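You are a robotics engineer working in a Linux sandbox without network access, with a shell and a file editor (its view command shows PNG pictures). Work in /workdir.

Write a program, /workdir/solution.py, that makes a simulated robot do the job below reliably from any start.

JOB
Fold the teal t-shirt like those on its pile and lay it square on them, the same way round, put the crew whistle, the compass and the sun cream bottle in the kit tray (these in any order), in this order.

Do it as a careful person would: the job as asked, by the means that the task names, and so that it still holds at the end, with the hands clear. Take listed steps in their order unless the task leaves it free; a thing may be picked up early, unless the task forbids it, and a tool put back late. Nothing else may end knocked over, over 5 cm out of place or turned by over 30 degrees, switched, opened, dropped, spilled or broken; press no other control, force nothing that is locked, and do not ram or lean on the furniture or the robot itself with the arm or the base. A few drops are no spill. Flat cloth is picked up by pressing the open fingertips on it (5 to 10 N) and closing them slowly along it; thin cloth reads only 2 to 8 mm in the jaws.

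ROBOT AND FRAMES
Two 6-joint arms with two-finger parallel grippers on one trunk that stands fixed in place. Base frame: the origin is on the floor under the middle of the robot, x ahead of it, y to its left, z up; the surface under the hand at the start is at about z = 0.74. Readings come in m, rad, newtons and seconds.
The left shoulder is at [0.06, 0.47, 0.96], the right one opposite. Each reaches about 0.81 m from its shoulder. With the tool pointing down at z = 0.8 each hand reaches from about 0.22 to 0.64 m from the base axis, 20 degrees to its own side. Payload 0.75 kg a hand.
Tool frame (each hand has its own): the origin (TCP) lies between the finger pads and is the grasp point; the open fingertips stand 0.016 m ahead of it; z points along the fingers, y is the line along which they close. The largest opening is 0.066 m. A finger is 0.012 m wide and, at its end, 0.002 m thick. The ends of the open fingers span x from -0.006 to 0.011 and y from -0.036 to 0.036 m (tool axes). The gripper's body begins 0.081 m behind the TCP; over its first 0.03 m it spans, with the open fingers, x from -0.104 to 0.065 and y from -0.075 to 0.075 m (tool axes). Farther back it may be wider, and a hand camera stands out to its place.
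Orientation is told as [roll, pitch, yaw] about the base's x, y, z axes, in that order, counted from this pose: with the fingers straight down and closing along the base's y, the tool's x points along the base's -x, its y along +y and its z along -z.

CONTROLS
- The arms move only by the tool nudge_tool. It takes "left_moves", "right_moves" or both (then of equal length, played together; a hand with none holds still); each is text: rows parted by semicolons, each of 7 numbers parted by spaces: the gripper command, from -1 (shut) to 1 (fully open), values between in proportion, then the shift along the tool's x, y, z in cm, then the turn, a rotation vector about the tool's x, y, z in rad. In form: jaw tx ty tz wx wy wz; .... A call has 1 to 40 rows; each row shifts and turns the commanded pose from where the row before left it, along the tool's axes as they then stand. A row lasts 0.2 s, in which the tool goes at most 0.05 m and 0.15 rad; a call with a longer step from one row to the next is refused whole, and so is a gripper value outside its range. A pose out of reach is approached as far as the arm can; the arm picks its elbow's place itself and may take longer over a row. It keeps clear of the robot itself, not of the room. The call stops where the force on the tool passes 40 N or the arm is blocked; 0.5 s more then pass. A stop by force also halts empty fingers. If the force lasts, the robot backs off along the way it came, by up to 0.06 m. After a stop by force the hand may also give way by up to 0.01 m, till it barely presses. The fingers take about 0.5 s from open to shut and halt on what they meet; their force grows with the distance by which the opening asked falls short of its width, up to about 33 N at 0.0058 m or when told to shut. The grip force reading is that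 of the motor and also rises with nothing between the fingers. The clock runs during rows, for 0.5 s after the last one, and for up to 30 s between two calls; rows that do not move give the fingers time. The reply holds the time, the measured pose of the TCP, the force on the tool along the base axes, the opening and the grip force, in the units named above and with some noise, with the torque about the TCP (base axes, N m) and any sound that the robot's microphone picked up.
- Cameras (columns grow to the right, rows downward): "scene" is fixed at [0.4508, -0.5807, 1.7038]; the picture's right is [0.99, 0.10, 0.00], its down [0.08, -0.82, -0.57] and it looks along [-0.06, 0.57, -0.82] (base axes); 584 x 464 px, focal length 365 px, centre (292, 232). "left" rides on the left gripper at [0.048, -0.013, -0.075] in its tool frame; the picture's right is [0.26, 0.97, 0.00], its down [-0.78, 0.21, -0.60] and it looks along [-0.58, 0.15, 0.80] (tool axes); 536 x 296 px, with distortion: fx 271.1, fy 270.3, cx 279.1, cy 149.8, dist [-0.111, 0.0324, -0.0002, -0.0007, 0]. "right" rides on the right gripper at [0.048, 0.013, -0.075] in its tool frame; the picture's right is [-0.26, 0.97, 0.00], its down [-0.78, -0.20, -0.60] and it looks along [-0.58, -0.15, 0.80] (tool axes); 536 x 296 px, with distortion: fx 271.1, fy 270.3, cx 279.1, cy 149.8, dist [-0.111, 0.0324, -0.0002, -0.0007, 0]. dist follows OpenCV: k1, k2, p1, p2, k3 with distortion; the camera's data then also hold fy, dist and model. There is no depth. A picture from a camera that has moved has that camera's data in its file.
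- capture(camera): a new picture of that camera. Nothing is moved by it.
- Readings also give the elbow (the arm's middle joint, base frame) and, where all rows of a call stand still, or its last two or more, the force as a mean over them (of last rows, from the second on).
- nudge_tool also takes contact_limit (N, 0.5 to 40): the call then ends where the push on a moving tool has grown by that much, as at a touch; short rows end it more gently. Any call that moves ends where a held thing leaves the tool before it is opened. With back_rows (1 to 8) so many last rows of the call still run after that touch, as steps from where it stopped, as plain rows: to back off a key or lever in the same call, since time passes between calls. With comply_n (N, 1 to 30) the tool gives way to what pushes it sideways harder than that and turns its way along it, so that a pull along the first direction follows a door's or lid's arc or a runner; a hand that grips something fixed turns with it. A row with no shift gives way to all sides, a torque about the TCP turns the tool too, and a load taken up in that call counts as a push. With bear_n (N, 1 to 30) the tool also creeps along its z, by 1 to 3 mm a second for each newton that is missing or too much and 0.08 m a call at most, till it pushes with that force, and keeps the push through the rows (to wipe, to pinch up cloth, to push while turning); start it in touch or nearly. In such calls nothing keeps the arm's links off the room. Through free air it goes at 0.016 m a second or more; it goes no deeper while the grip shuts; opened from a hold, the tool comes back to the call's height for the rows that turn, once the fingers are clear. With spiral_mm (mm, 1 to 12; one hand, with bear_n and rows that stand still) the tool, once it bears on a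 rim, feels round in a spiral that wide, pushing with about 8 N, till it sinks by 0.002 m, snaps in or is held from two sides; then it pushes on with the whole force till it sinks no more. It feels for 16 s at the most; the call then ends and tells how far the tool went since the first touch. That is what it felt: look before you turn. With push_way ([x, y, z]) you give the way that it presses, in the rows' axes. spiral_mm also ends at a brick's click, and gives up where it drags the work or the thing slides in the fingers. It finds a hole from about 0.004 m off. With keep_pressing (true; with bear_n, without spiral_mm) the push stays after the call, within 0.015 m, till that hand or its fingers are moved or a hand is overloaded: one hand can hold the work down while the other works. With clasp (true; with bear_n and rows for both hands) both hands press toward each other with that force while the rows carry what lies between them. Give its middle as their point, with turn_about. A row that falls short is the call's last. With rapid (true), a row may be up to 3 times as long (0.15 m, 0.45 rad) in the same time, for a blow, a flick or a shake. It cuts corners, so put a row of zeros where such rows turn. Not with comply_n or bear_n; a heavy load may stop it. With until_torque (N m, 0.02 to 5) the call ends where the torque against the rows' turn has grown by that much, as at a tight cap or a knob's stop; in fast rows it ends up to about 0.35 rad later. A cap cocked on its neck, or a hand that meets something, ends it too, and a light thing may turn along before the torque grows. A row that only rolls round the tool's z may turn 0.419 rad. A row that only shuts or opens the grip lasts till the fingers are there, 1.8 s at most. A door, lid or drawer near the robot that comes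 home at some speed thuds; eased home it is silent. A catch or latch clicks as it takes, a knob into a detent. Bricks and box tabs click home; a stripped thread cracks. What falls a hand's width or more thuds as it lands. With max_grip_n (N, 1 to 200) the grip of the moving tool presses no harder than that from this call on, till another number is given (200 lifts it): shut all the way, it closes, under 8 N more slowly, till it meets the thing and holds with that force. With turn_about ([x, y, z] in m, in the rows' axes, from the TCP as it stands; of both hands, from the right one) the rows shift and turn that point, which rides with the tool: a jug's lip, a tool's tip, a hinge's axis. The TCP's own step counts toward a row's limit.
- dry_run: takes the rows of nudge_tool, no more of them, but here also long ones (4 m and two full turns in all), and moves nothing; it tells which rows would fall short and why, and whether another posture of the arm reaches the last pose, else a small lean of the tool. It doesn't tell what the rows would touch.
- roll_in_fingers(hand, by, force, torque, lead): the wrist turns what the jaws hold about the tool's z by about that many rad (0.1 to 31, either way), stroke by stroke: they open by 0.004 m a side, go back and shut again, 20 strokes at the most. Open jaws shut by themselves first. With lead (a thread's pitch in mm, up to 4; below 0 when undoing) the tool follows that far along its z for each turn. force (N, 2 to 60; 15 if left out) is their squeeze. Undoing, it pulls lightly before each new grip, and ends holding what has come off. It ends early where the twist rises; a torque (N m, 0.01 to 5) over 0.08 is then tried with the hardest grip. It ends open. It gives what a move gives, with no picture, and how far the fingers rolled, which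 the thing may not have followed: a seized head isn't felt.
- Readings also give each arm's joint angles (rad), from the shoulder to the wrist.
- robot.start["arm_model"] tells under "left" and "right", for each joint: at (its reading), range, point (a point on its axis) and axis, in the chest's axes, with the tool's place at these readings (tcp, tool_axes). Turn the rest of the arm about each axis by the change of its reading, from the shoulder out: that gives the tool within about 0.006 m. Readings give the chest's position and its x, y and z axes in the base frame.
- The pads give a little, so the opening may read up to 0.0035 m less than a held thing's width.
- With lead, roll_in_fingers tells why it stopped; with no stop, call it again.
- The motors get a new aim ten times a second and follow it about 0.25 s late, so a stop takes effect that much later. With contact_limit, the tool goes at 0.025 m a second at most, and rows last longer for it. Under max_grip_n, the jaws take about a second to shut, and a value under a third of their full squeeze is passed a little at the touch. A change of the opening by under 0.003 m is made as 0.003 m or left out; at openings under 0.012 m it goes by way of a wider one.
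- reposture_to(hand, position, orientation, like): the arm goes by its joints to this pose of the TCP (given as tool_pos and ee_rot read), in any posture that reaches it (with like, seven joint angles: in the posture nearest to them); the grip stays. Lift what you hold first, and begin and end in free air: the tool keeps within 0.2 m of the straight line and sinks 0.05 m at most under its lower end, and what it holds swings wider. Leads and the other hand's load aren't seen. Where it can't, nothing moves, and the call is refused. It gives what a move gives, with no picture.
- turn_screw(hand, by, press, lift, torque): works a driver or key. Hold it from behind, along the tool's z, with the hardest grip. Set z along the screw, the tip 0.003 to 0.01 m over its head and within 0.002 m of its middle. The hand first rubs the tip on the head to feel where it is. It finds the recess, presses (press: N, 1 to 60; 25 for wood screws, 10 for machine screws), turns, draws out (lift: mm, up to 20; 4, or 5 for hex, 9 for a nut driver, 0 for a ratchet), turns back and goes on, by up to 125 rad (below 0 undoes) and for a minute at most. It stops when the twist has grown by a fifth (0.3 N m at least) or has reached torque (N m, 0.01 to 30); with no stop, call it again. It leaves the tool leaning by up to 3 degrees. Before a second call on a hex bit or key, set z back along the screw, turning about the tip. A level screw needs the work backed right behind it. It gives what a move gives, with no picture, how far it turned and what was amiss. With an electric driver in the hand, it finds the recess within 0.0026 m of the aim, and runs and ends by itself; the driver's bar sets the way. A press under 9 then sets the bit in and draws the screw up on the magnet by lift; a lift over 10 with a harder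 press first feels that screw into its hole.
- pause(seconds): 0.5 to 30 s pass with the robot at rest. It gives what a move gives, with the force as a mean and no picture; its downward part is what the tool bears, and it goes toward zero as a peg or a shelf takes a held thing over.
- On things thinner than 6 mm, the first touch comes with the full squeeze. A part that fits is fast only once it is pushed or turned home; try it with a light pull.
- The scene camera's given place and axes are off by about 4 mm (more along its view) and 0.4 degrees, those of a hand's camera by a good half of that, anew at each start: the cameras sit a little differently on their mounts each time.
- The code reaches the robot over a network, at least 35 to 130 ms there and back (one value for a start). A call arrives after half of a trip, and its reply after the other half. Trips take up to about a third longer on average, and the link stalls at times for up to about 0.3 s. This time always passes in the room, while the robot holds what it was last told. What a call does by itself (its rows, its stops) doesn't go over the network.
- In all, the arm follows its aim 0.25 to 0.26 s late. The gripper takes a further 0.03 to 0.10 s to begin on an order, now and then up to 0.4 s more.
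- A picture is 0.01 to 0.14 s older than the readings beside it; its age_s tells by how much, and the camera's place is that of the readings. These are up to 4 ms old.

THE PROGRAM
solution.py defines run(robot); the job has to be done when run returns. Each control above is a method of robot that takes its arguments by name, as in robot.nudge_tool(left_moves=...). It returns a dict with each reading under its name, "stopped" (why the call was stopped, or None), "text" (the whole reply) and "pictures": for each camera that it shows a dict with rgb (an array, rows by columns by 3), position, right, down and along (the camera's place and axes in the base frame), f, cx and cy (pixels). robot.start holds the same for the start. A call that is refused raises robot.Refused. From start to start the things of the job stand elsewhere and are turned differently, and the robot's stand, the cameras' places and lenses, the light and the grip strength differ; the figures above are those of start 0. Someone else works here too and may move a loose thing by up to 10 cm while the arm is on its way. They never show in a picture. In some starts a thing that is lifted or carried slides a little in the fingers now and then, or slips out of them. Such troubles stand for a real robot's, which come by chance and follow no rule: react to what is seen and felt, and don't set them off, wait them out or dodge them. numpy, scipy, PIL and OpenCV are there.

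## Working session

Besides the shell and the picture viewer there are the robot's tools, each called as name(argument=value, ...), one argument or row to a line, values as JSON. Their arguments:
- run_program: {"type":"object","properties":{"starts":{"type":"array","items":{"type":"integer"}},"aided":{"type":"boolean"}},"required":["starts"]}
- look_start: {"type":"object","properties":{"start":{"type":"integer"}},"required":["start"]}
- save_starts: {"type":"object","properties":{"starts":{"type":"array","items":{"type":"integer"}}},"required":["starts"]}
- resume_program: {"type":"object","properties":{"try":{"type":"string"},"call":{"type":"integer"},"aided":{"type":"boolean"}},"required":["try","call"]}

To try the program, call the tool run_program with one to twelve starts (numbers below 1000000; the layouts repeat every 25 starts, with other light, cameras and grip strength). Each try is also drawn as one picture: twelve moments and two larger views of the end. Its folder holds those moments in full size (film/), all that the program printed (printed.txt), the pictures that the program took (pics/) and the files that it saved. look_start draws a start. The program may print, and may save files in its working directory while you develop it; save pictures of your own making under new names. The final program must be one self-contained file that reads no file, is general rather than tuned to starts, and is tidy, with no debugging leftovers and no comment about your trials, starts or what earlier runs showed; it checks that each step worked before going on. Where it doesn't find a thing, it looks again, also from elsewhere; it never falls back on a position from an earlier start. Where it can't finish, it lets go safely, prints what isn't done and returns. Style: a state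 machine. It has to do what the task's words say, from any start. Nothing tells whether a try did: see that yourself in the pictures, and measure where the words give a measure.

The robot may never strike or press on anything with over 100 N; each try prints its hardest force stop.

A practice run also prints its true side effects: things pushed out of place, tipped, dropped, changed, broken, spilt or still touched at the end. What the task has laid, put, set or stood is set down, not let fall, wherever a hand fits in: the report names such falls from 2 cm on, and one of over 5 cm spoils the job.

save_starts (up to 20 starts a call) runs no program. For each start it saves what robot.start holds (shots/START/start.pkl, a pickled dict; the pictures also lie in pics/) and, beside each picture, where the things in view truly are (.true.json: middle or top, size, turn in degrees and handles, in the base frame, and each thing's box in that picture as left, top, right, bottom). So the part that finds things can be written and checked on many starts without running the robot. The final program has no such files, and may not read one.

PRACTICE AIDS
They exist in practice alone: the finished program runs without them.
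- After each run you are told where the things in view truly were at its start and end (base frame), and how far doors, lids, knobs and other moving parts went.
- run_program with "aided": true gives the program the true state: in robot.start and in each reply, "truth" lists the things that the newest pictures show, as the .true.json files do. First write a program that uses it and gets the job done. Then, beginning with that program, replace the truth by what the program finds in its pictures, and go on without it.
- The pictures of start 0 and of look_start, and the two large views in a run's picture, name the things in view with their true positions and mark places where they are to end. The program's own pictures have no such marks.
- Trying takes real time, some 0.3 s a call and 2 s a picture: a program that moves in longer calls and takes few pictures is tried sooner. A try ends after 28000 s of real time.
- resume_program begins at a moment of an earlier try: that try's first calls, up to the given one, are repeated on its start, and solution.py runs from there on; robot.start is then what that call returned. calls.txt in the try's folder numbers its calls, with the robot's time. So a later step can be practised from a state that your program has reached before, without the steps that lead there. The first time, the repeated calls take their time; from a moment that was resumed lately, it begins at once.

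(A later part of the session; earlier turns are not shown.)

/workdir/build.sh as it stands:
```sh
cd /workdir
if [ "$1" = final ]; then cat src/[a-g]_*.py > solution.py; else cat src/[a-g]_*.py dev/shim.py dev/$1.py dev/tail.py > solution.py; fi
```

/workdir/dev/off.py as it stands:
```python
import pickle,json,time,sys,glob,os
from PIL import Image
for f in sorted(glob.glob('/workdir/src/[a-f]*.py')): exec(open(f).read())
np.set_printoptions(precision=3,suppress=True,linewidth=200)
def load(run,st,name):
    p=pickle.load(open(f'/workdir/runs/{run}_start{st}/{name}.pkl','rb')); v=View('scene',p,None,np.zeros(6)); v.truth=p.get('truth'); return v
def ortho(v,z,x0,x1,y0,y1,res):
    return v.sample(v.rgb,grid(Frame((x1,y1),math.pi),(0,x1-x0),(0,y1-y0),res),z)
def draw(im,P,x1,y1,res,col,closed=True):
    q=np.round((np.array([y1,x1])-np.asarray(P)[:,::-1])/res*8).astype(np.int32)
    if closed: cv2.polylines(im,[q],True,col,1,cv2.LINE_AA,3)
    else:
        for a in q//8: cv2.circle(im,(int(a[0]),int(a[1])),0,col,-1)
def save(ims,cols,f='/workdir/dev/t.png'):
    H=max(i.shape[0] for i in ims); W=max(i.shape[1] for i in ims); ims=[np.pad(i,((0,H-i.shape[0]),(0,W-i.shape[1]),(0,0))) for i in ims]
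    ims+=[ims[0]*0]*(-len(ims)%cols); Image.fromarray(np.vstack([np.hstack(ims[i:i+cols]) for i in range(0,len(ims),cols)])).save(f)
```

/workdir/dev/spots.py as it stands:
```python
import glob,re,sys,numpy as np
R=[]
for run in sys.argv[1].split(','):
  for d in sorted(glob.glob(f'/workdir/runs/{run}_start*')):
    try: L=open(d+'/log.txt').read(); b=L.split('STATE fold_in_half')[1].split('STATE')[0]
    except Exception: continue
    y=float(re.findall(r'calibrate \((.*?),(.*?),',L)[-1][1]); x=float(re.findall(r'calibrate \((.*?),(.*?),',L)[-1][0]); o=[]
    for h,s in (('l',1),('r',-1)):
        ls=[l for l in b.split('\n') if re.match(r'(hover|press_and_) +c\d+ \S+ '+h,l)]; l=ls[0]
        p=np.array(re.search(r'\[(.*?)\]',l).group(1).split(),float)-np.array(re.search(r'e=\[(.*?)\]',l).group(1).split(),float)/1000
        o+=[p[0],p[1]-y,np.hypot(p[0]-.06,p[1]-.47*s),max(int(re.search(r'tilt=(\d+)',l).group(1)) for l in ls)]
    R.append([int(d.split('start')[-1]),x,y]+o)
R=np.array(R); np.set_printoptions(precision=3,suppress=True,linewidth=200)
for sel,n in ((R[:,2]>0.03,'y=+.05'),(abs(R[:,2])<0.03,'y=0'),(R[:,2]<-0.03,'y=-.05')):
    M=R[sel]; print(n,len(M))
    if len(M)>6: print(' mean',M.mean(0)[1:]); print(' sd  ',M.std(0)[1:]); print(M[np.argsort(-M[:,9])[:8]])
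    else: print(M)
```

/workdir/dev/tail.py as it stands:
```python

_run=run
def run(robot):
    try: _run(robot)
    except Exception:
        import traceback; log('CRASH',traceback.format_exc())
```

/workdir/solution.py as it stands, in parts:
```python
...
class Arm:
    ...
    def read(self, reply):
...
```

run_program(
  starts=[745,770,795,732,736,740,750,751,753,768,771,773],
  aided=true,
)

```text
start 745: the program ran to its end; ended at 287 s after 154 calls; force stops 0; side effects: none; picture: runs/048_start745/film.png
truly, at the start (base frame, m): teal t-shirt middle [0.461, -0.05, 0.742], its own corners (two of the hem, then the upper outer ends) [[0.229, -0.217, 0.742], [0.23, 0.116, 0.742], [0.576, 0.202, 0.743], [0.576, -0.303, 0.743]], the middle of its top edge [0.664, -0.05, 0.742], 100% lying open; crew whistle middle [0.281, 0.403, 0.75], turned 14.0 degrees; kit tray top [0.525, 0.41, 0.744], turned 168.0 degrees; compass middle [0.383, 0.48, 0.749], turned 83.0 degrees; sun cream bottle middle [0.638, -0.316, 0.783], turned 172.0 degrees; kit tray middle [0.525, 0.41, 0.757], turned 168.0 degrees
truly, at the end (base frame, m): teal t-shirt middle [0.4, -0.435, 0.795], its own corners (two of the hem, then the upper outer ends) [[0.474, -0.417, 0.792], [0.472, -0.466, 0.791], [0.432, -0.449, 0.786], [0.425, -0.422, 0.789]], the middle of its top edge [0.514, -0.447, 0.783], 28% lying open; crew whistle middle [0.547, 0.366, 0.754], turned -15.0 degrees; kit tray top [0.525, 0.41, 0.744], turned 168.0 degrees; compass middle [0.551, 0.437, 0.753], turned 158.0 degrees; sun cream bottle middle [0.492, 0.418, 0.787], turned 165.0 degrees; folded teal t-shirt middle [0.416, -0.439, 0.771], turned -93.0 degrees; folded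 teal t-shirt middle [0.414, -0.439, 0.75], turned -96.0 degrees; kit tray middle [0.525, 0.41, 0.757], turned 168.0 degrees
The job is done.

start 770: the program ran to its end; ended at 273 s after 154 calls; force stops 0; side effects: none; picture: runs/048_start770/film.png
truly, at the start (base frame, m): teal t-shirt middle [0.461, -0.05, 0.742], its own corners (two of the hem, then the upper outer ends) [[0.229, -0.217, 0.742], [0.23, 0.116, 0.742], [0.576, 0.202, 0.743], [0.576, -0.303, 0.743]], the middle of its top edge [0.664, -0.05, 0.742], 100% lying open; crew whistle middle [0.281, 0.403, 0.75], turned 14.0 degrees; kit tray top [0.525, 0.41, 0.744], turned 168.0 degrees; compass middle [0.383, 0.48, 0.749], turned 83.0 degrees; sun cream bottle middle [0.638, -0.316, 0.783], turned 172.0 degrees; folded teal t-shirt middle [0.416, -0.439, 0.771], turned -93.0 degrees; folded teal t-shirt middle [0.414, -0.439, 0.75], turned -96.0 degrees; kit tray middle [0.525, 0.41, 0.757], turned 168.0 degrees
truly, at the end (base frame, m): teal t-shirt middle [0.405, -0.434, 0.795], its own corners (two of the hem, then the upper outer ends) [[0.479, -0.412, 0.791], [0.479, -0.463, 0.791], [0.432, -0.425, 0.791], [0.456, -0.463, 0.793]], the middle of its top edge [0.519, -0.457, 0.783], 27% lying open; crew whistle middle [0.536, 0.367, 0.754], turned -21.0 degrees; kit tray top [0.525, 0.41, 0.744], turned 168.0 degrees; compass middle [0.553, 0.438, 0.753], turned 158.0 degrees; sun cream bottle middle [0.488, 0.42, 0.787], turned 166.0 degrees; folded teal t-shirt middle [0.416, -0.439, 0.771], turned -93.0 degrees; folded teal t-shirt middle [0.414, -0.439, 0.75], turned -96.0 degrees; kit tray middle [0.525, 0.41, 0.757], turned 168.0 degrees
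The job is done.

start 795: the program ran to its end; ended at 264 s after 154 calls; force stops 0; side effects: none; picture: runs/048_start795/film.png
truly, at the start (base frame, m): teal t-shirt middle [0.461, -0.05, 0.742], its own corners (two of the hem, then the upper outer ends) [[0.229, -0.217, 0.742], [0.23, 0.116, 0.742], [0.576, 0.202, 0.743], [0.576, -0.303, 0.743]], the middle of its top edge [0.664, -0.05, 0.742], 100% lying open; crew whistle middle [0.281, 0.403, 0.75], turned 14.0 degrees; kit tray top [0.525, 0.41, 0.744], turned 168.0 degrees; compass middle [0.383, 0.48, 0.749], turned 83.0 degrees; sun cream bottle middle [0.638, -0.316, 0.783], turned 172.0 degrees; folded teal t-shirt middle [0.416, -0.439, 0.771], turned -93.0 degrees; folded teal t-shirt middle [0.414, -0.439, 0.75], turned -96.0 degrees; kit tray middle [0.525, 0.41, 0.757], turned 168.0 degrees
truly, at the end (base frame, m): teal t-shirt middle [0.409, -0.445, 0.794], its own corners (two of the hem, then the upper outer ends) [[0.482, -0.427, 0.791], [0.478, -0.477, 0.791], [0.424, -0.446, 0.796], [0.467, -0.483, 0.792]], the middle of its top edge [0.525, -0.471, 0.783], 28% lying open; crew whistle middle [0.543, 0.365, 0.754], turned -13.0 degrees; kit tray top [0.525, 0.41, 0.744], turned 168.0 degrees; compass middle [0.549, 0.437, 0.753], turned 158.0 degrees; sun cream bottle middle [0.488, 0.417, 0.787], turned 166.0 degrees; folded teal t-shirt middle [0.416, -0.439, 0.771], turned -93.0 degrees; folded teal t-shirt middle [0.414, -0.439, 0.75], turned -96.0 degrees; kit tray middle [0.525, 0.41, 0.757], turned 168.0 degrees
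The job is done.

start 732: the program ran to its end; ended at 285 s after 159 calls; force stops 0; side effects: none; picture: runs/048_start732/film.png
truly, at the start (base frame, m): teal t-shirt middle [0.461, 0.05, 0.742], its own corners (two of the hem, then the upper outer ends) [[0.23, -0.117, 0.742], [0.23, 0.216, 0.742], [0.576, 0.302, 0.743], [0.576, -0.202, 0.743]], the middle of its top edge [0.664, 0.05, 0.742], 100% lying open; crew whistle middle [0.576, 0.355, 0.75], turned -175.0 degrees; kit tray top [0.316, 0.361, 0.744], turned -91.0 degrees; compass middle [0.41, 0.532, 0.749], turned 24.0 degrees; sun cream bottle middle [0.609, -0.261, 0.783], turned -82.0 degrees; kit tray middle [0.316, 0.361, 0.757], turned -91.0 degrees; folded teal t-shirt middle [0.353, -0.32, 0.771], turned -83.0 degrees; folded teal t-shirt middle [0.353, -0.313, 0.75], turned -86.0 degrees
truly, at the end (base frame, m): teal t-shirt middle [0.348, -0.327, 0.795], its own corners (two of the hem, then the upper outer ends) [[0.441, -0.3, 0.795], [0.428, -0.344, 0.791], [0.384, -0.313, 0.786], [0.375, -0.366, 0.796]], the middle of its top edge [0.456, -0.326, 0.783], 27% lying open; crew whistle middle [0.336, 0.33, 0.754], turned 179.0 degrees; kit tray top [0.316, 0.361, 0.744], turned -91.0 degrees; compass middle [0.334, 0.392, 0.753], turned -66.0 degrees; sun cream bottle middle [0.274, 0.368, 0.787], turned 6.0 degrees; kit tray middle [0.316, 0.361, 0.757], turned -91.0 degrees; folded teal t-shirt middle [0.353, -0.32, 0.771], turned -83.0 degrees; folded teal t-shirt middle [0.353, -0.313, 0.75], turned -86.0 degrees
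The job is done.

start 736: the program ran to its end; ended at 281 s after 153 calls; force stops 0; side effects: none; picture: runs/048_start736/film.png
truly, at the start (base frame, m): teal t-shirt middle [0.461, 0.05, 0.742], its own corners (two of the hem, then the upper outer ends) [[0.23, -0.117, 0.742], [0.23, 0.216, 0.742], [0.576, 0.302, 0.743], [0.576, -0.202, 0.743]], the middle of its top edge [0.664, 0.05, 0.742], 100% lying open; crew whistle middle [0.504, 0.405, 0.75], turned -114.0 degrees; kit tray top [0.307, 0.371, 0.744], turned -94.0 degrees; compass middle [0.401, 0.532, 0.749], turned -59.0 degrees; sun cream bottle middle [0.62, -0.297, 0.783], turned 171.0 degrees; kit tray middle [0.307, 0.371, 0.757], turned -94.0 degrees; folded teal t-shirt middle [0.387, -0.32, 0.771], turned -92.0 degrees; folded teal t-shirt middle [0.385, -0.319, 0.75], turned -95.0 degrees
truly, at the end (base frame, m): teal t-shirt middle [0.381, -0.328, 0.794], its own corners (two of the hem, then the upper outer ends) [[0.456, -0.309, 0.793], [0.45, -0.349, 0.795], [0.436, -0.35, 0.796], [0.393, -0.358, 0.8]], the middle of its top edge [0.495, -0.341, 0.783], 29% lying open; crew whistle middle [0.328, 0.331, 0.754], turned 175.0 degrees; kit tray top [0.307, 0.371, 0.744], turned -94.0 degrees; compass middle [0.329, 0.397, 0.753], turned 26.0 degrees; sun cream bottle middle [0.27, 0.374, 0.787], turned 177.0 degrees; kit tray middle [0.307, 0.371, 0.757], turned -94.0 degrees; folded teal t-shirt middle [0.387, -0.32, 0.771], turned -92.0 degrees; folded teal t-shirt middle [0.385, -0.319, 0.75], turned -95.0 degrees
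The job is done.

start 740: the program ran to its end; ended at 296 s after 169 calls; force stops 0; side effects: none; picture: runs/048_start740/film.png
truly, at the start (base frame, m): teal t-shirt middle [0.461, 0.05, 0.742], its own corners (two of the hem, then the upper outer ends) [[0.229, -0.117, 0.742], [0.23, 0.216, 0.742], [0.576, 0.302, 0.743], [0.576, -0.203, 0.743]], the middle of its top edge [0.664, 0.05, 0.742], 100% lying open; crew whistle middle [0.426, 0.519, 0.75], turned 171.0 degrees; kit tray top [0.352, 0.353, 0.744], turned -72.0 degrees; compass middle [0.309, 0.632, 0.749], turned -23.0 degrees; sun cream bottle middle [0.545, -0.274, 0.783], turned -41.0 degrees; kit tray middle [0.352, 0.353, 0.757], turned -72.0 degrees; folded teal t-shirt middle [0.349, -0.297, 0.771], turned -85.0 degrees; folded teal t-shirt middle [0.349, -0.291, 0.75], turned -87.0 degrees
truly, at the end (base frame, m): teal t-shirt middle [0.332, -0.304, 0.794], its own corners (two of the hem, then the upper outer ends) [[0.396, -0.267, 0.791], [0.397, -0.31, 0.791], [0.366, -0.257, 0.791], [0.36, -0.31, 0.794]], the middle of its top edge [0.426, -0.293, 0.783], 28% lying open; crew whistle middle [0.383, 0.332, 0.754], turned -161.0 degrees; kit tray top [0.352, 0.353, 0.744], turned -72.0 degrees; compass middle [0.359, 0.385, 0.753], turned -92.0 degrees; sun cream bottle middle [0.319, 0.332, 0.765], turned 82.0 degrees; kit tray middle [0.352, 0.353, 0.757], turned -72.0 degrees; folded teal t-shirt middle [0.349, -0.297, 0.771], turned -85.0 degrees; folded teal t-shirt middle [0.349, -0.291, 0.75], turned -87.0 degrees
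put_in_tray: a move was stopped: stopped in row 5 (left hand): the held thing left the tool; the commanded pose is now the measured one
The job is done.

start 750: the program ran to its end; ended at 284 s after 152 calls; force stops 0; side effects: none; picture: runs/048_start750/film.png
truly, at the start (base frame, m): teal t-shirt middle [0.461, 0.05, 0.742], its own corners (two of the hem, then the upper outer ends) [[0.229, -0.117, 0.742], [0.23, 0.216, 0.742], [0.576, 0.302, 0.743], [0.576, -0.203, 0.743]], the middle of its top edge [0.664, 0.05, 0.742], 100% lying open; crew whistle middle [0.371, 0.589, 0.75], turned -113.0 degrees; kit tray top [0.376, 0.354, 0.744], turned -97.0 degrees; compass middle [0.272, 0.612, 0.749], turned 41.0 degrees; sun cream bottle middle [0.575, -0.424, 0.783], turned 8.0 degrees; kit tray middle [0.376, 0.354, 0.757], turned -97.0 degrees; folded teal t-shirt middle [0.389, -0.347, 0.771], turned -77.0 degrees; folded teal t-shirt middle [0.387, -0.338, 0.75], turned -79.0 degrees
truly, at the end (base frame, m): teal t-shirt middle [0.374, -0.359, 0.794], its own corners (two of the hem, then the upper outer ends) [[0.442, -0.314, 0.791], [0.444, -0.36, 0.79], [0.404, -0.304, 0.791], [0.418, -0.401, 0.797]], the middle of its top edge [0.484, -0.321, 0.783], 28% lying open; crew whistle middle [0.392, 0.322, 0.754], turned 174.0 degrees; kit tray top [0.375, 0.357, 0.744], turned -96.0 degrees; compass middle [0.397, 0.387, 0.753], turned 126.0 degrees; sun cream bottle middle [0.338, 0.363, 0.787], turned -6.0 degrees; folded teal t-shirt middle [0.389, -0.347, 0.771], turned -77.0 degrees; kit tray middle [0.375, 0.357, 0.757], turned -96.0 degrees; folded teal t-shirt middle [0.387, -0.338, 0.75], turned -79.0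 degrees
The job is done.

start 751: the program ran to its end; ended at 281 s after 159 calls; force stops 0; side effects: none; picture: runs/048_start751/film.png
truly, at the start (base frame, m): teal t-shirt middle [0.461, 0.05, 0.742], its own corners (two of the hem, then the upper outer ends) [[0.229, -0.117, 0.742], [0.23, 0.216, 0.742], [0.576, 0.302, 0.743], [0.576, -0.203, 0.743]], the middle of its top edge [0.664, 0.05, 0.742], 100% lying open; crew whistle middle [0.237, 0.548, 0.75], turned -21.0 degrees; kit tray top [0.319, 0.339, 0.744], turned -88.0 degrees; compass middle [0.388, 0.487, 0.749], turned 152.0 degrees; sun cream bottle middle [0.611, -0.25, 0.783], turned -87.0 degrees; kit tray middle [0.319, 0.339, 0.757], turned -88.0 degrees; folded teal t-shirt middle [0.337, -0.302, 0.771], turned -91.0 degrees; folded teal t-shirt middle [0.336, -0.301, 0.75], turned -94.0 degrees
truly, at the end (base frame, m): teal t-shirt middle [0.331, -0.304, 0.795], its own corners (two of the hem, then the upper outer ends) [[0.406, -0.277, 0.791], [0.404, -0.322, 0.791], [0.385, -0.305, 0.786], [0.361, -0.364, 0.798]], the middle of its top edge [0.444, -0.309, 0.783], 27% lying open; crew whistle middle [0.344, 0.303, 0.754], turned -2.0 degrees; kit tray top [0.319, 0.339, 0.744], turned -88.0 degrees; compass middle [0.342, 0.368, 0.753], turned 67.0 degrees; sun cream bottle middle [0.283, 0.338, 0.787], turned 4.0 degrees; kit tray middle [0.319, 0.339, 0.757], turned -88.0 degrees; folded teal t-shirt middle [0.337, -0.303, 0.771], turned -91.0 degrees; folded teal t-shirt middle [0.336, -0.301, 0.75], turned -94.0 degrees
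The job is done.

start 753: the program ran to its end; ended at 264 s after 152 calls; force stops 0; side effects: none; picture: runs/048_start753/film.png
truly, at the start (base frame, m): teal t-shirt middle [0.461, 0.05, 0.742], its own corners (two of the hem, then the upper outer ends) [[0.229, -0.117, 0.742], [0.23, 0.216, 0.742], [0.576, 0.302, 0.743], [0.576, -0.203, 0.743]], the middle of its top edge [0.664, 0.05, 0.742], 100% lying open; crew whistle middle [0.507, 0.326, 0.75], turned 82.0 degrees; kit tray top [0.343, 0.382, 0.744], turned -59.0 degrees; compass middle [0.321, 0.531, 0.749], turned 176.0 degrees; sun cream bottle middle [0.547, -0.288, 0.783], turned -130.0 degrees; kit tray middle [0.343, 0.382, 0.757], turned -59.0 degrees; folded teal t-shirt middle [0.346, -0.318, 0.771], turned -88.0 degrees; folded teal t-shirt middle [0.345, -0.315, 0.75], turned -91.0 degrees
truly, at the end (base frame, m): teal t-shirt middle [0.334, -0.323, 0.795], its own corners (two of the hem, then the upper outer ends) [[0.42, -0.292, 0.791], [0.417, -0.341, 0.796], [0.383, -0.359, 0.793], [0.337, -0.322, 0.786]], the middle of its top edge [0.446, -0.325, 0.783], 29% lying open; crew whistle middle [0.381, 0.368, 0.754], turned 32.0 degrees; kit tray top [0.343, 0.382, 0.744], turned -59.0 degrees; compass middle [0.344, 0.414, 0.753], turned 115.0 degrees; sun cream bottle middle [0.307, 0.367, 0.787], turned -150.0 degrees; kit tray middle [0.343, 0.382, 0.757], turned -59.0 degrees; folded teal t-shirt middle [0.346, -0.321, 0.771], turned -88.0 degrees
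The job is done.

start 768: the program ran to its end; ended at 268 s after 154 calls; force stops 0; side effects: none; picture: runs/048_start768/film.png
truly, at the start (base frame, m): teal t-shirt middle [0.411, 0.0, 0.742], its own corners (two of the hem, then the upper outer ends) [[0.179, -0.167, 0.742], [0.18, 0.166, 0.742], [0.526, 0.252, 0.743], [0.526, -0.253, 0.743]], the middle of its top edge [0.614, 0.0, 0.742], 100% lying open; crew whistle middle [0.587, 0.302, 0.75], turned 105.0 degrees; kit tray top [0.313, 0.385, 0.744], turned -81.0 degrees; compass middle [0.325, 0.589, 0.749], turned 21.0 degrees; sun cream bottle middle [0.534, -0.298, 0.783], turned -43.0 degrees; kit tray middle [0.313, 0.385, 0.757], turned -81.0 degrees; folded teal t-shirt middle [0.305, -0.382, 0.771], turned -89.0 degrees; folded teal t-shirt middle [0.303, -0.38, 0.75], turned -92.0 degrees
truly, at the end (base frame, m): teal t-shirt middle [0.297, -0.381, 0.795], its own corners (two of the hem, then the upper outer ends) [[0.373, -0.359, 0.791], [0.371, -0.408, 0.79], [0.329, -0.357, 0.79], [0.322, -0.435, 0.796]], the middle of its top edge [0.411, -0.377, 0.783], 26% lying open; crew whistle middle [0.33, 0.342, 0.754], turned -175.0 degrees; kit tray top [0.31, 0.378, 0.744], turned -81.0 degrees; compass middle [0.323, 0.403, 0.753], turned -60.0 degrees; sun cream bottle middle [0.274, 0.368, 0.787], turned 12.0 degrees; folded teal t-shirt middle [0.305, -0.384, 0.771], turned -89.0 degrees; kit tray middle [0.31, 0.378, 0.757], turned -81.0 degrees; folded teal t-shirt middle [0.303, -0.38, 0.75], turned -92.0 degrees
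The job is done.

start 771: the program ran to its end; ended at 275 s after 153 calls; force stops 0; side effects: none; picture: runs/048_start771/film.png
truly, at the start (base frame, m): teal t-shirt middle [0.411, 0.05, 0.742], its own corners (two of the hem, then the upper outer ends) [[0.18, -0.117, 0.742], [0.18, 0.216, 0.742], [0.526, 0.302, 0.743], [0.526, -0.202, 0.743]], the middle of its top edge [0.614, 0.05, 0.742], 100% lying open; crew whistle middle [0.483, 0.526, 0.75], turned 106.0 degrees; kit tray top [0.389, 0.394, 0.744], turned -92.0 degrees; compass middle [0.284, 0.582, 0.749], turned 115.0 degrees; sun cream bottle middle [0.55, -0.385, 0.783], turned -133.0 degrees; kit tray middle [0.389, 0.394, 0.757], turned -92.0 degrees; folded teal t-shirt middle [0.292, -0.297, 0.771], turned -93.0 degrees; folded teal t-shirt middle [0.291, -0.297, 0.75], turned -96.0 degrees
truly, at the end (base frame, m): teal t-shirt middle [0.281, -0.293, 0.794], its own corners (two of the hem, then the upper outer ends) [[0.357, -0.253, 0.791], [0.352, -0.323, 0.791], [0.323, -0.25, 0.791], [0.309, -0.353, 0.798]], the middle of its top edge [0.399, -0.291, 0.783], 27% lying open; crew whistle middle [0.407, 0.353, 0.754], turned 175.0 degrees; kit tray top [0.39, 0.388, 0.744], turned -92.0 degrees; compass middle [0.408, 0.412, 0.753], turned 30.0 degrees; sun cream bottle middle [0.35, 0.388, 0.787], turned 177.0 degrees; kit tray middle [0.39, 0.388, 0.757], turned -92.0 degrees; folded teal t-shirt middle [0.292, -0.297, 0.771], turned -93.0 degrees; folded teal t-shirt middle [0.291, -0.297, 0.75], turned -96.0 degrees
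The job is done.

start 773: the program ran to its end; ended at 300 s after 167 calls; force stops 0; side effects: none; picture: runs/048_start773/film.png
truly, at the start (base frame, m): teal t-shirt middle [0.461, 0.05, 0.742], its own corners (two of the hem, then the upper outer ends) [[0.229, -0.117, 0.742], [0.23, 0.216, 0.742], [0.576, 0.302, 0.743], [0.576, -0.203, 0.743]], the middle of its top edge [0.664, 0.05, 0.742], 100% lying open; crew whistle middle [0.408, 0.544, 0.75], turned 62.0 degrees; kit tray top [0.547, 0.456, 0.744], turned -11.0 degrees; compass middle [0.262, 0.3, 0.749], turned -105.0 degrees; sun cream bottle middle [0.513, -0.271, 0.783], turned -86.0 degrees; folded teal t-shirt middle [0.331, -0.296, 0.771], turned -90.0 degrees; folded teal t-shirt middle [0.329, -0.294, 0.75], turned -93.0 degrees; kit tray middle [0.547, 0.456, 0.757], turned -11.0 degrees
truly, at the end (base frame, m): teal t-shirt middle [0.316, -0.299, 0.794], its own corners (two of the hem, then the upper outer ends) [[0.384, -0.269, 0.792], [0.381, -0.319, 0.791], [0.369, -0.272, 0.79], [0.345, -0.315, 0.794]], the middle of its top edge [0.439, -0.3, 0.783], 29% lying open; crew whistle middle [0.568, 0.412, 0.754], turned -7.0 degrees; kit tray top [0.551, 0.455, 0.744], turned -11.0 degrees; compass middle [0.577, 0.478, 0.753], turned -25.0 degrees; sun cream bottle middle [0.516, 0.459, 0.787], turned -11.0 degrees; folded teal t-shirt middle [0.331, -0.296, 0.771], turned -90.0 degrees; folded teal t-shirt middle [0.329, -0.294, 0.75], turned -93.0 degrees; kit tray middle [0.551, 0.455, 0.757], turned -11.0 degrees
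pass_on: the sun cream bottle met something on its way down
The job is done.
```

```bash
cd /workdir && python dev/q.py 048; python dev/spots.py 048; grep -l NOCONV runs/048*/log.txt; N=258 python dev/show.py 048 732,736,740,745,750,751,753,768,770,771,773,795 6 check_stack_r0:p:0.15:0.79; for s in 740 773; do echo == $s;  sed -n '/PICK sun/,$p' runs/048_start$s/log.txt | cut -c1-150 | head -62; done; grep -h STACK runs/048*/log.txt
```

```text
732 l pile+0.12 hem_v -0 +2 +4 hem_u 188 | pre 48 369 -0.00 | top-0.11 neck 102 -19 hem 81 -12 C -107 -84 87 -105 102 76 -98 91 z0.822 slab 0 0
736 l pile-0.03 hem_v +3 +5 +6 hem_u 176 | pre -49 376 +0.07 | top-0.10 neck 109 -17 hem 66 -7 C -111 -87 89 -109 111 60 -98 95 z0.823 slab 0 0
740 l pile+0.09 hem_v +25 +11 +8 hem_u 165 | pre 25 337 -0.01 | top+0.02 neck 77 -3 hem 48 4 C -107 -98 88 -83 95 71 -122 85 z0.823 slab 0 0
745 r pile-0.05 hem_v +2 +0 +2 hem_u 174 | pre -80 392 -0.29 | top-0.04 neck 98 -3 hem 57 0 C -112 -87 85 -98 95 81 -112 96 z0.827 slab 0 0
750 l pile+0.23 hem_v -11 -6 -3 hem_u 175 | pre 35 372 +0.11 | top+0.07 neck 98 4 hem 55 -2 C -100 -102 89 -94 86 79 -123 79 z0.829 slab 0 0
751 l pile-0.02 hem_v +4 +5 +7 hem_u 176 | pre 5 344 +0.16 | top-0.04 neck 107 -4 hem 68 5 C -98 -82 98 -84 108 80 -107 91 z0.824 slab 0 -1
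753 l pile+0.03 hem_v +8 +10 +9 hem_u 184 | pre 10 365 -0.01 | top-0.01 neck 100 -7 hem 73 2 C -90 -96 90 -99 86 92 -111 85 z0.824 slab 0 -3
768 r pile+0.02 hem_v -5 -6 -6 hem_u 172 | pre 49 365 -0.17 | top-0.00 neck 106 5 hem 67 -1 C -100 -81 97 -83 99 79 -102 93 z0.829 slab 0 -2
770 r pile-0.05 hem_v +13 +11 +14 hem_u 177 | pre -82 383 -0.35 | top-0.08 neck 104 -13 hem 63 5 C -97 -87 110 -66 99 90 -111 94 z0.832 slab 0 0
771 l pile-0.05 hem_v +0 +3 +3 hem_u 174 | pre 47 375 -0.07 | top+0.05 neck 107 12 hem 62 12 C -90 -92 103 -74 89 91 -116 92 z0.833 slab 0 0
773 l pile+0.00 hem_v +0 +5 +4 hem_u 173 | pre 18 341 +0.01 | top-0.03 neck 108 -4 hem 51 2 C -112 -88 96 -99 100 76 -115 93 z0.822 slab 0 0
795 r pile-0.05 hem_v +12 +10 +11 hem_u 176 | pre -89 392 -0.22 | top-0.12 neck 111 -26 hem 65 -10 C -109 -89 120 -76 108 73 -105 87 z0.824 slab 0 0
mean [   4.    4.    5.   -3.  102.   -6. -103.  -89.   96.  -89.   98.   79. -110.   90.  826.]
std  [ 9.  6.  5.  6.  9. 10.  8.  6. 10. 13.  8.  9.  8.  5.  4.]
y=+.05 8
 mean [ 0.222  0.05   0.596  0.075  0.638 28.     0.596 -0.071  0.7   39.5  ]
 sd   [0.017 0.002 0.007 0.006 0.008 0.    0.004 0.006 0.007 3.162]
[[773.      0.226   0.048   0.592   0.078   0.634  28.      0.6    -0.064   0.705  42.   ]
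 [736.      0.229   0.052   0.596   0.077   0.635  28.      0.599  -0.067   0.705  42.   ]
 [751.      0.221   0.054   0.601   0.075   0.64   28.      0.596  -0.066   0.705  43.   ]
 [740.      0.223   0.052   0.61    0.059   0.657  28.      0.601  -0.071   0.704  42.   ]
 [750.      0.23    0.049   0.593   0.079   0.633  28.      0.598  -0.07    0.701  37.   ]
 [753.      0.235   0.051   0.595   0.079   0.634  28.      0.598  -0.074   0.699  40.   ]
 [771.      0.179   0.047   0.584   0.072   0.631  28.      0.59   -0.072   0.692  36.   ]
 [732.      0.23    0.049   0.597   0.078   0.637  28.      0.59   -0.084   0.686  34.   ]]
y=0 1
[[768.      0.177   0.004   0.589   0.076   0.657  28.      0.586  -0.072   0.662  28.   ]]
y=-.05 3
[[745.      0.23   -0.051   0.601   0.069   0.705  40.      0.597  -0.077   0.637  28.   ]
 [770.      0.229  -0.051   0.598   0.064   0.706  40.      0.592  -0.082   0.63   28.   ]
 [795.      0.231  -0.051   0.603   0.07    0.706  40.      0.594  -0.074   0.636  28.   ]]
== 740
   pick_up PICK sun cream bottle tilt -0.00 gap 0.0273
STATE pass_on c125
carry      c126 t=224/2224 r [ 0.397 -0.001  0.79 ] e=[-3. -1. -9.] yaw=-0.4 tilt=0 F=[ 8. 13. -2.] gap=0.0273
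lower      c127 t=225/2226 r [0.404 0.002 0.795] e=[4. 2. 8.] yaw=-0.4 tilt=1 F=[ -7. -10.  -0.] gap=0.0273
lower      c128 t=227/2228 r [0.403 0.002 0.776] e=[-1. -1.  0.] yaw=-0.4 tilt=0 F=[ -8. -10.   2.] gap=0.0273
set_down   c130 t=230/2232 r [0.403 0.002 0.92 ] e=[-1. -0. -0.] yaw=-0.4 tilt=5 F=[ 9. 12.  2.] gap=0.0412
STATE check_tray c130
park       c131 t=234/2236 r [ 0.299 -0.5    0.979] e=[-1.  0. -1.] yaw=0.0 tilt=0 F=[ 5. -1.  0.] gap=0.0353
look_down  c132 t=235/2237 l [0.35  0.362 1.062] e=[0. 0. 2.] yaw=1.6 tilt=25 F=[-3. -0. -1.] gap=0.066
   pic check_tray_l3 c133
   find_thing check_tray_l3 kit tra (0.348,0.355,0.35) shape0 fit=0.96 view=1.00
   find_thing check_tray_l3 compass (0.355,0.388,0.00) shape0 fit=0.96 view=1.00
   find_thing check_tray_l3 whistle (0.393,0.339,3.49) shape0 fit=0.83 view=1.00
STATE find_thing c133
look_down  c134 t=238/2242 r [ 0.397 -0.007  0.981] e=[-1.  1.  1.] yaw=-1.6 tilt=25 F=[-5. -6. -2.] gap=0.0639
   pic find_thing_r1 c135
   find_thing find_thing_r1 sun cre (0.406,0.001,2.71) shape0 fit=0.95 view=1.00
STATE pick_up c135
park       c136 t=243/2247 r [ 0.298 -0.502  0.979] e=[-2. -2. -1.] yaw=0.0 tilt=0 F=[5. 0. 1.] gap=0.035
pick_up    c137 t=247/2251 l [0.391 0.008 0.851] e=[-5.  1. -7.] yaw=-0.4 tilt=1 F=[ 1. -3.  3.] gap=0.066
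   pic pick_up_l2 c138
   find_thing pick_up_l2 sun cre (0.406,0.001,2.71) shape0 fit=0.82 view=1.00
pick_up    c139 t=248/2253 l [ 0.409 -0.001  0.821] e=[ 3. -2.  3.] yaw=-0.4 tilt=0 F=[-7.  8.  1.] gap=0.0512
pick_up    c140 t=249/2254 l [0.404 0.001 0.774] e=[-3.  1. -1.] yaw=-0.4 tilt=0 F=[ 2. -1.  2.] gap=0.0512
   pick_up PICK sun cream bottle tilt -0.00 gap 0.0273
STATE put_in_tray c141
      ! STOP stopped in row 5 (left hand): the held thing left the tool; the commanded pose is now the measured one
carry      c143 t=252/2260 l [0.392 0.055 0.8  ] e=[  82. -287.  -38.] yaw=-0.3 tilt=0 F=[-0.  2. -0.] gap=0.0
SAID put_in_tray: a move was stopped: stopped in row 5 (left hand): the held thing left the tool; the commanded pose is now the measured one
let_go_saf c145 t=255/2263 l [0.394 0.054 0.917] e=[ 2. -0. -3.] yaw=-0.3 tilt=0 F=[ 1. -1. -3.] gap=0.036
let_go_saf c147 t=256/2266 r [ 0.296 -0.502  0.978] e=[0. 0. 0.] yaw=-0.0 tilt=0 F=[-0. -0. -1.] gap=0.0471
STATE check_tray c147
look_down  c148 t=260/2272 l [0.348 0.363 1.062] e=[-1.  1.  2.] yaw=1.6 tilt=24 F=[ 5. -1.  1.] gap=0.066
   pic check_tray_l4 c149
   find_thing check_tray_l4 kit tra (0.347,0.355,0.35) shape0 fit=0.97 view=1.00
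   find_thing check_tray_l4 compass (0.354,0.388,0.00) shape0 fit=0.95 view=1.00
   find_thing check_tray_l4 whistle (0.394,0.339,3.40) shape0 fit=0.86 view=1.00
STATE find_thing c149
look_down  c150 t=263/2276 l [0.392 0.062 0.982] e=[-1.  0.  2.] yaw=1.6 tilt=25 F=[-4.  4. -2.] gap=0.066
   pic find_thing_l2 c151
   find_thing find_thing_l2 kit tra (0.343,0.372,0.35) shape0 fit=0.84 view=0.34
   find_thing find_thing_l2 whistle (0.393,0.344,3.40) shape0 fit=0.79 view=0.81
   find_thing find_thing_l2 sun cre (0.376,0.029,2.71) shape2 fit=0.93 view=1.00
STATE pick_up c151
pick_up    c152 t=268/2285 l [0.365 0.032 0.824] e=[-0. -1. -4.] yaw=-0.4 tilt=0 F=[1. 0. 2.] gap=0.066
   pic pick_up_l3 c153
   find_thing pick_up_l3 sun cre (0.376,0.025,2.71) shape2 fit=0.94 view=1.00
pick_up    c154 t=269/2288 l [0.378 0.023 0.79 ] e=[ 2. -2.  2.] yaw=-0.4 tilt=0 F=[-5.  6.  1.] gap=0.0524
pick_up    c155 t=270/2290 l [0.374 0.028 0.749] e=[-2.  2. -1.] yaw=-0.4 tilt=0 F=[ 1. -1.  2.] gap=0.0524
   pick_up PICK sun cream bottle tilt -0.01 gap 0.027
STATE put_in_tray c156
carry      c158 t=276/2302 l [0.309 0.341 0.803] e=[-0. -1.  1.] yaw=-1.2 tilt=0 F=[ 5. -3. -3.] gap=0.027
lower      c159 t=277/2304 l [0.309 0.343 0.8  ] e=[-1.  1. -0.] yaw=-1.2 tilt=1 F=[0. 0. 2.] gap=0.027
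lower      c160 t=279/2309 l [0.311 0.342 0.754] e=[ 2. -1. -0.] yaw=-1.2 tilt=0 F=[ 1. -1.  2.] gap=0.027
set_down   c162 t=283/2314 l [0.309 0.339 0.922] e=[ 0. -3.  2.] yaw=-1.2 tilt=1 F=[ 1.  0. -4.] gap=0.0412
STATE check_tray c162
look_down  c163 t=288/2323 l [0.35  0.365 1.062] e=[1. 3. 2.] yaw=1.6 tilt=24 F=[ 2. -1. -3.] gap=0.066
   pic check_tray_l5 c164
   find_thing check_tray_l5 kit tra (0.348,0.355,0.35) shape0 fit=0.97 view=1.00
   find_thing check_tray_l5 compass (0.355,0.387,0.00) shape0 fit=0.94 view=1.00
   find_thing check_tray_l5 whistle (0.394,0.338,3.40) shape0 fit=0.82 view=1.00
   find_thing check_tray_l5 sun cre (0.311,0.343,1.83) shape2 fit=0.89 view=1.00
== 773
   pick_up PICK sun cream bottle tilt -0.00 gap 0.0271
STATE pass_on c127
carry      c128 t=235/2260 r [ 0.402 -0.     0.801] e=[ 2. -0.  3.] yaw=-1.2 tilt=1 F=[ -7. -11.   1.] gap=0.0271
lower      c129 t=236/2261 r [0.401 0.002 0.801] e=[1. 2. 3.] yaw=-1.2 tilt=0 F=[ -7. -11.   2.] gap=0.0271
      ! STOP stopped in row 2 (right hand): the force on the tool changed by as much as was asked; the commanded pose now lies on the row's line, as f
lower      c130 t=237/2264 r [0.401 0.003 0.801] e=[-0.  1. 26.] yaw=-1.2 tilt=1 F=[0. 2. 3.] gap=0.0271
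lower      c131 t=238/2266 r [0.401 0.003 0.8  ] e=[-0. -0.  2.] yaw=-1.2 tilt=1 F=[ 5.  8. 11.] gap=0.0271
      ! STOP stopped in row 1 (right hand): the force on the tool changed by as much as was asked; the commanded pose now lies on the row's line, as f
lower      c132 t=239/2268 r [0.4   0.001 0.8  ] e=[-1. -2. 25.] yaw=-1.2 tilt=0 F=[-4. -6. -1.] gap=0.0271
lower      c133 t=240/2270 r [0.4 0.  0.8] e=[-1. -1.  2.] yaw=-1.2 tilt=0 F=[-6. -9.  2.] gap=0.0271
      ! STOP stopped in row 2 (right hand): the force on the tool changed by as much as was asked; the commanded pose now lies on the row's line, as f
lower      c134 t=241/2272 r [ 0.398 -0.     0.8  ] e=[-1. -1. 25.] yaw=-1.2 tilt=1 F=[ -6. -10.  -2.] gap=0.0271
set_down   c135 t=242/2275 r [ 0.403 -0.001  0.806] e=[ 3. -1.  7.] yaw=-1.2 tilt=0 F=[-0.  0. -1.] gap=0.0271
SAID pass_on: the sun cream bottle met something on its way down
let_go_saf c137 t=244/2279 l [0.549 0.462 1.066] e=[-0. -0. -0.] yaw=1.6 tilt=25 F=[3. 1. 2.] gap=0.0638
lower      c138 t=244/2281 r [ 0.403 -0.     0.802] e=[ 0.  0. -1.] yaw=-1.2 tilt=0 F=[3. 4. 2.] gap=0.0271
      ! STOP stopped in row 3 (right hand): the force on the tool changed by as much as was asked; the commanded pose now lies on the row's line, as f
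lower      c139 t=246/2284 r [ 0.402 -0.001  0.797] e=[-2. -1. 49.] yaw=-1.2 tilt=1 F=[-4. -6. -1.] gap=0.0271
lower      c140 t=247/2287 r [0.402 0.    0.798] e=[1. 1. 3.] yaw=-1.2 tilt=1 F=[0. 2. 8.] gap=0.0271
      ! STOP stopped in row 5 (right hand): the force on the tool changed by as much as was asked; the commanded pose now lies on the row's line, as f
lower      c141 t=249/2291 r [0.402 0.004 0.795] e=[-0.  4. 47.] yaw=-1.2 tilt=2 F=[3. 4. 4.] gap=0.0271
lower      c142 t=250/2293 r [0.402 0.003 0.795] e=[-0. -0.  3.] yaw=-1.2 tilt=2 F=[ 6.  8. 12.] gap=0.0271
let_go_saf c144 t=252/2297 r [0.404 0.005 0.913] e=[ 1.  1. -7.] yaw=-1.2 tilt=4 F=[ 0.  0. -3.] gap=0.0391
STATE check_tray c144
park       c145 t=256/2303 r [ 0.298 -0.499  0.98 ] e=[-2.  1. -0.] yaw=0.0 tilt=0 F=[ 6. -1.  1.] gap=0.036
look_down  c146 t=257/2305 l [0.549 0.461 1.06 ] e=[ 1.  1. -0.] yaw=1.6 tilt=25 F=[0. 0. 2.] gap=0.0638
   pic check_tray_l3 c147
   find_thing check_tray_l3 kit tra (0.548,0.453,1.40) shape0 fit=0.97 view=1.00
   find_thing check_tray_l3 compass (0.575,0.477,0.00) shape0 fit=0.97 view=1.00
   find_thing check_tray_l3 whistle (0.551,0.411,6.11) shape0 fit=0.82 view=1.00
STATE find_thing c147
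look_down  c148 t=261/2313 r [ 0.401 -0.008  0.985] e=[-2. -1.  5.] yaw=-1.6 tilt=25 F=[-6. -6. -2.] gap=0.0641
   pic find_thing_r1 c149
   find_thing find_thing_r1 sun cre (0.405,-0.003,2.01) shape0 fit=0.96 view=1.00
STATE pick_up c149
park       c150 t=264/2319 r [ 0.299 -0.499  0.979] e=[-1.  1. -1.] yaw=0.0 tilt=0 F=[ 6. -0.  1.] gap=0.0358
pick_up    c151 t=270/2326 l [0.398 0.007 0.857] e=[-2. -1. -1.] yaw=-1.1 tilt=0 F=[ 2. -2.  2.] gap=0.0638
   pic pick_up_l2 c152
   find_thing pick_up_l2 sun cre (0.403,-0.001,2.01) shape0 fit=0.80 view=1.00
pick_up    c153 t=271/2329 l [ 0.405 -0.003  0.821] e=[ 2. -1.  3.] yaw=-1.1 tilt=0 F=[-6. 10.  0.] gap=0.0518
pick_up    c154 t=272/2331 l [0.401 0.001 0.771] e=[-1.  2. -4.] yaw=-1.1 tilt=1 F=[-0.  1.  2.] gap=0.0518
   pick_up PICK sun cream bottle tilt -0.01 gap 0.0269
STATE put_in_tray c155
carry      c156 t=280/2346 l [0.509 0.459 0.836] e=[ 1. -1. -2.] yaw=-0.2 tilt=0 F=[-7.  0. -1.] gap=0.0269
lower      c157 t=281/2348 l [0.509 0.462 0.834] e=[0. 1. 1.] yaw=-0.2 tilt=1 F=[-7. -0. -0.] gap=0.0269
lower      c158 t=284/2354 l [0.506 0.461 0.778] e=[-3. -1. -1.] yaw=-0.2 tilt=1 F=[1. 0. 2.] gap=0.0269
set_down   c160 t=288/2360 l [0.512 0.461 0.921] e=[ 2. -1.  1.] yaw=-0.2 tilt=0 F=[ 1. -0. -4.] gap=0.041
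STATE check_tray c160
look_down  c161 t=292/2366 l [0.55  0.461 1.062] e=[0. 2. 2.] yaw=1.6 tilt=24 F=[-8. -1. -4.] gap=0.066
   pic check_tray_l4 c162
   find_thing check_tray_l4 kit tra (0.548,0.454,1.40) shape0 fit=0.97 view=1.00
   find_thing check_tray_l4 compass (0.575,0.478,0.00) shape0 fit=0.96 view=1.00
   find_thing check_tray_l4 whistle (0.550,0.412,6.11) shape0 fit=0.82 view=1.00
   find_thing check_tray_l4 sun cre (0.510,0.458,2.88) shape0 fit=0.89 view=1.00
STATE find_thing c162
let_go_saf c164 t=294/2371 l [0.55  0.461 1.061] e=[ 0.  0. -0.] yaw=1.6 tilt=24 F=[-8. -1. -3.] gap=0.066
let_go_saf c166 t=296/2374 r [ 0.296 -0.5    0.98 ] e=[0. 0. 0.] yaw=-0.0 tilt=0 F=[ 1. -0. -1.] gap=0.0478
park       c167 t=300/2380 l [0.3   0.499 0.977] e=[-0. -1. -3.] yaw=0.0 tilt=1 F=[5. 0. 1.] gap=0.035
SAID The job is done.
   lie_on_pile STACK (np.float64(0.023372851833086766), True)
   lie_on_pile STACK (np.float64(0.021289104726493854), True)
   lie_on_pile STACK (np.float64(0.012153356899929788), True)
   lie_on_pile STACK (np.float64(0.01185045907124177), True)
   lie_on_pile STACK (np.float64(0.016554660214100125), True)
   lie_on_pile STACK (np.float64(0.004150171531851099), True)
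   lie_on_pile STACK (np.float64(0.017224085267722733), True)
   lie_on_pile STACK (np.float64(0.0065638242807820185), True)
   lie_on_pile STACK (np.float64(0.005795245947395139), True)
   lie_on_pile STACK (np.float64(0.011063015605855903), True)
   lie_on_pile STACK (np.float64(0.01375076113780338), True)
   lie_on_pile STACK (np.float64(0.011707640100962952), True)
```

View /workdir/dev/t.png

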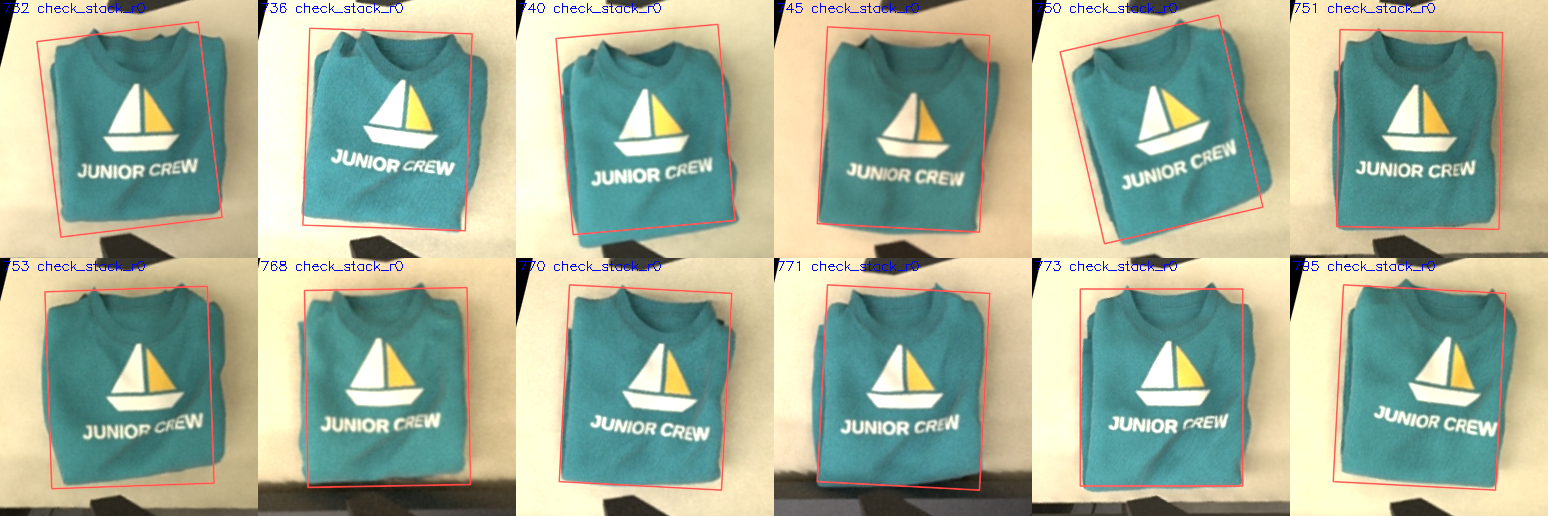

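View /workdir/runs/048_start740/film.png

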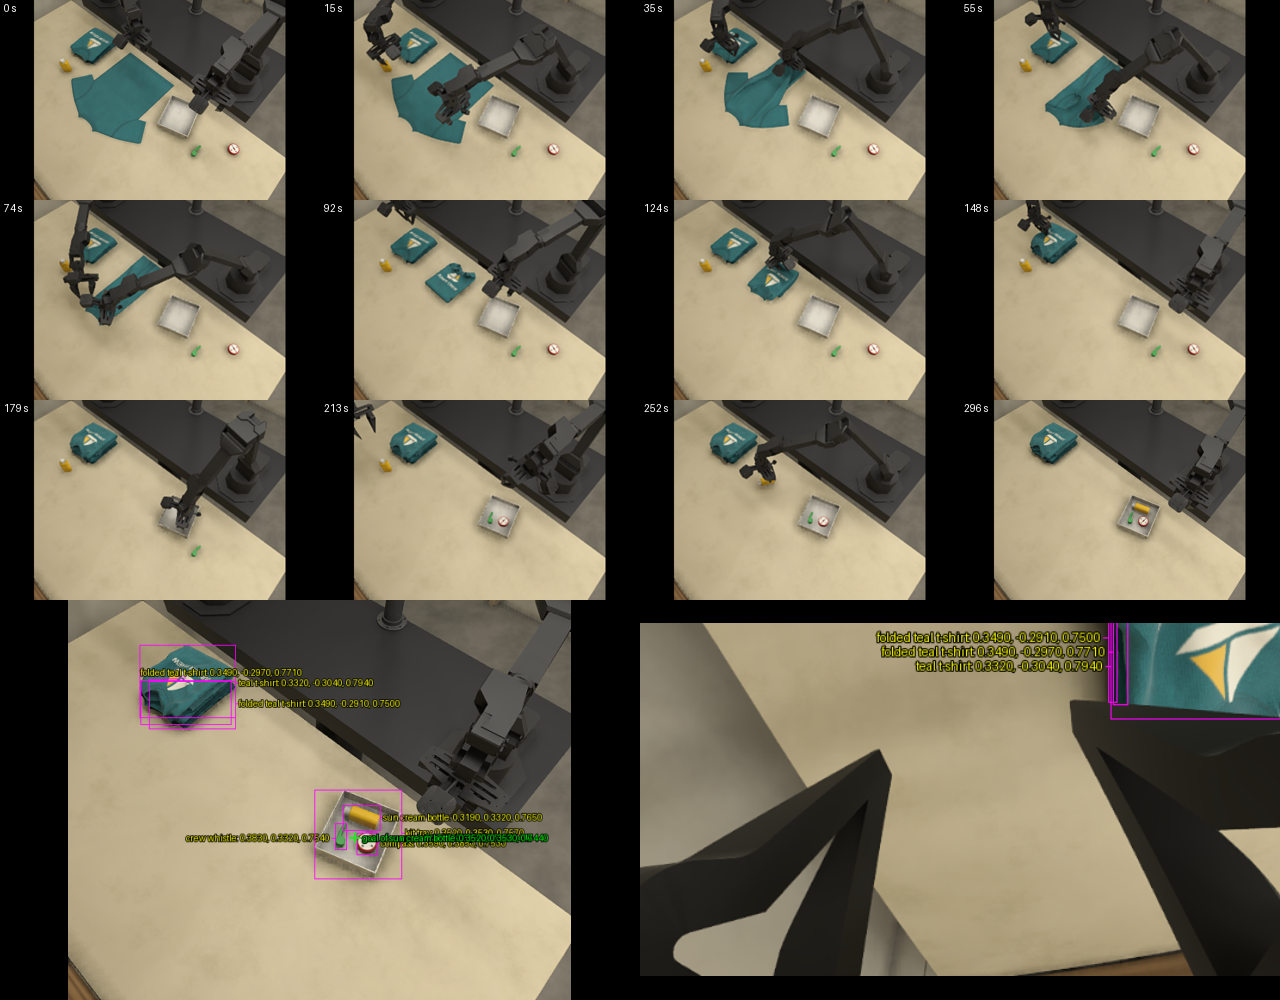

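```bash
cd /workdir && bash build.sh final && wc solution.py && python -m pyflakes solution.py 2>&1 | head; python -c "import ast;ast.parse(open('solution.py').read())"; grep -n "truth\|open(\|pickle\|start [0-9]\|trial\|debug" solution.py; cp solution.py dev/final_049.py
```

```text
 1497  8904 74449 solution.py
python3.13: No module named pyflakes
```

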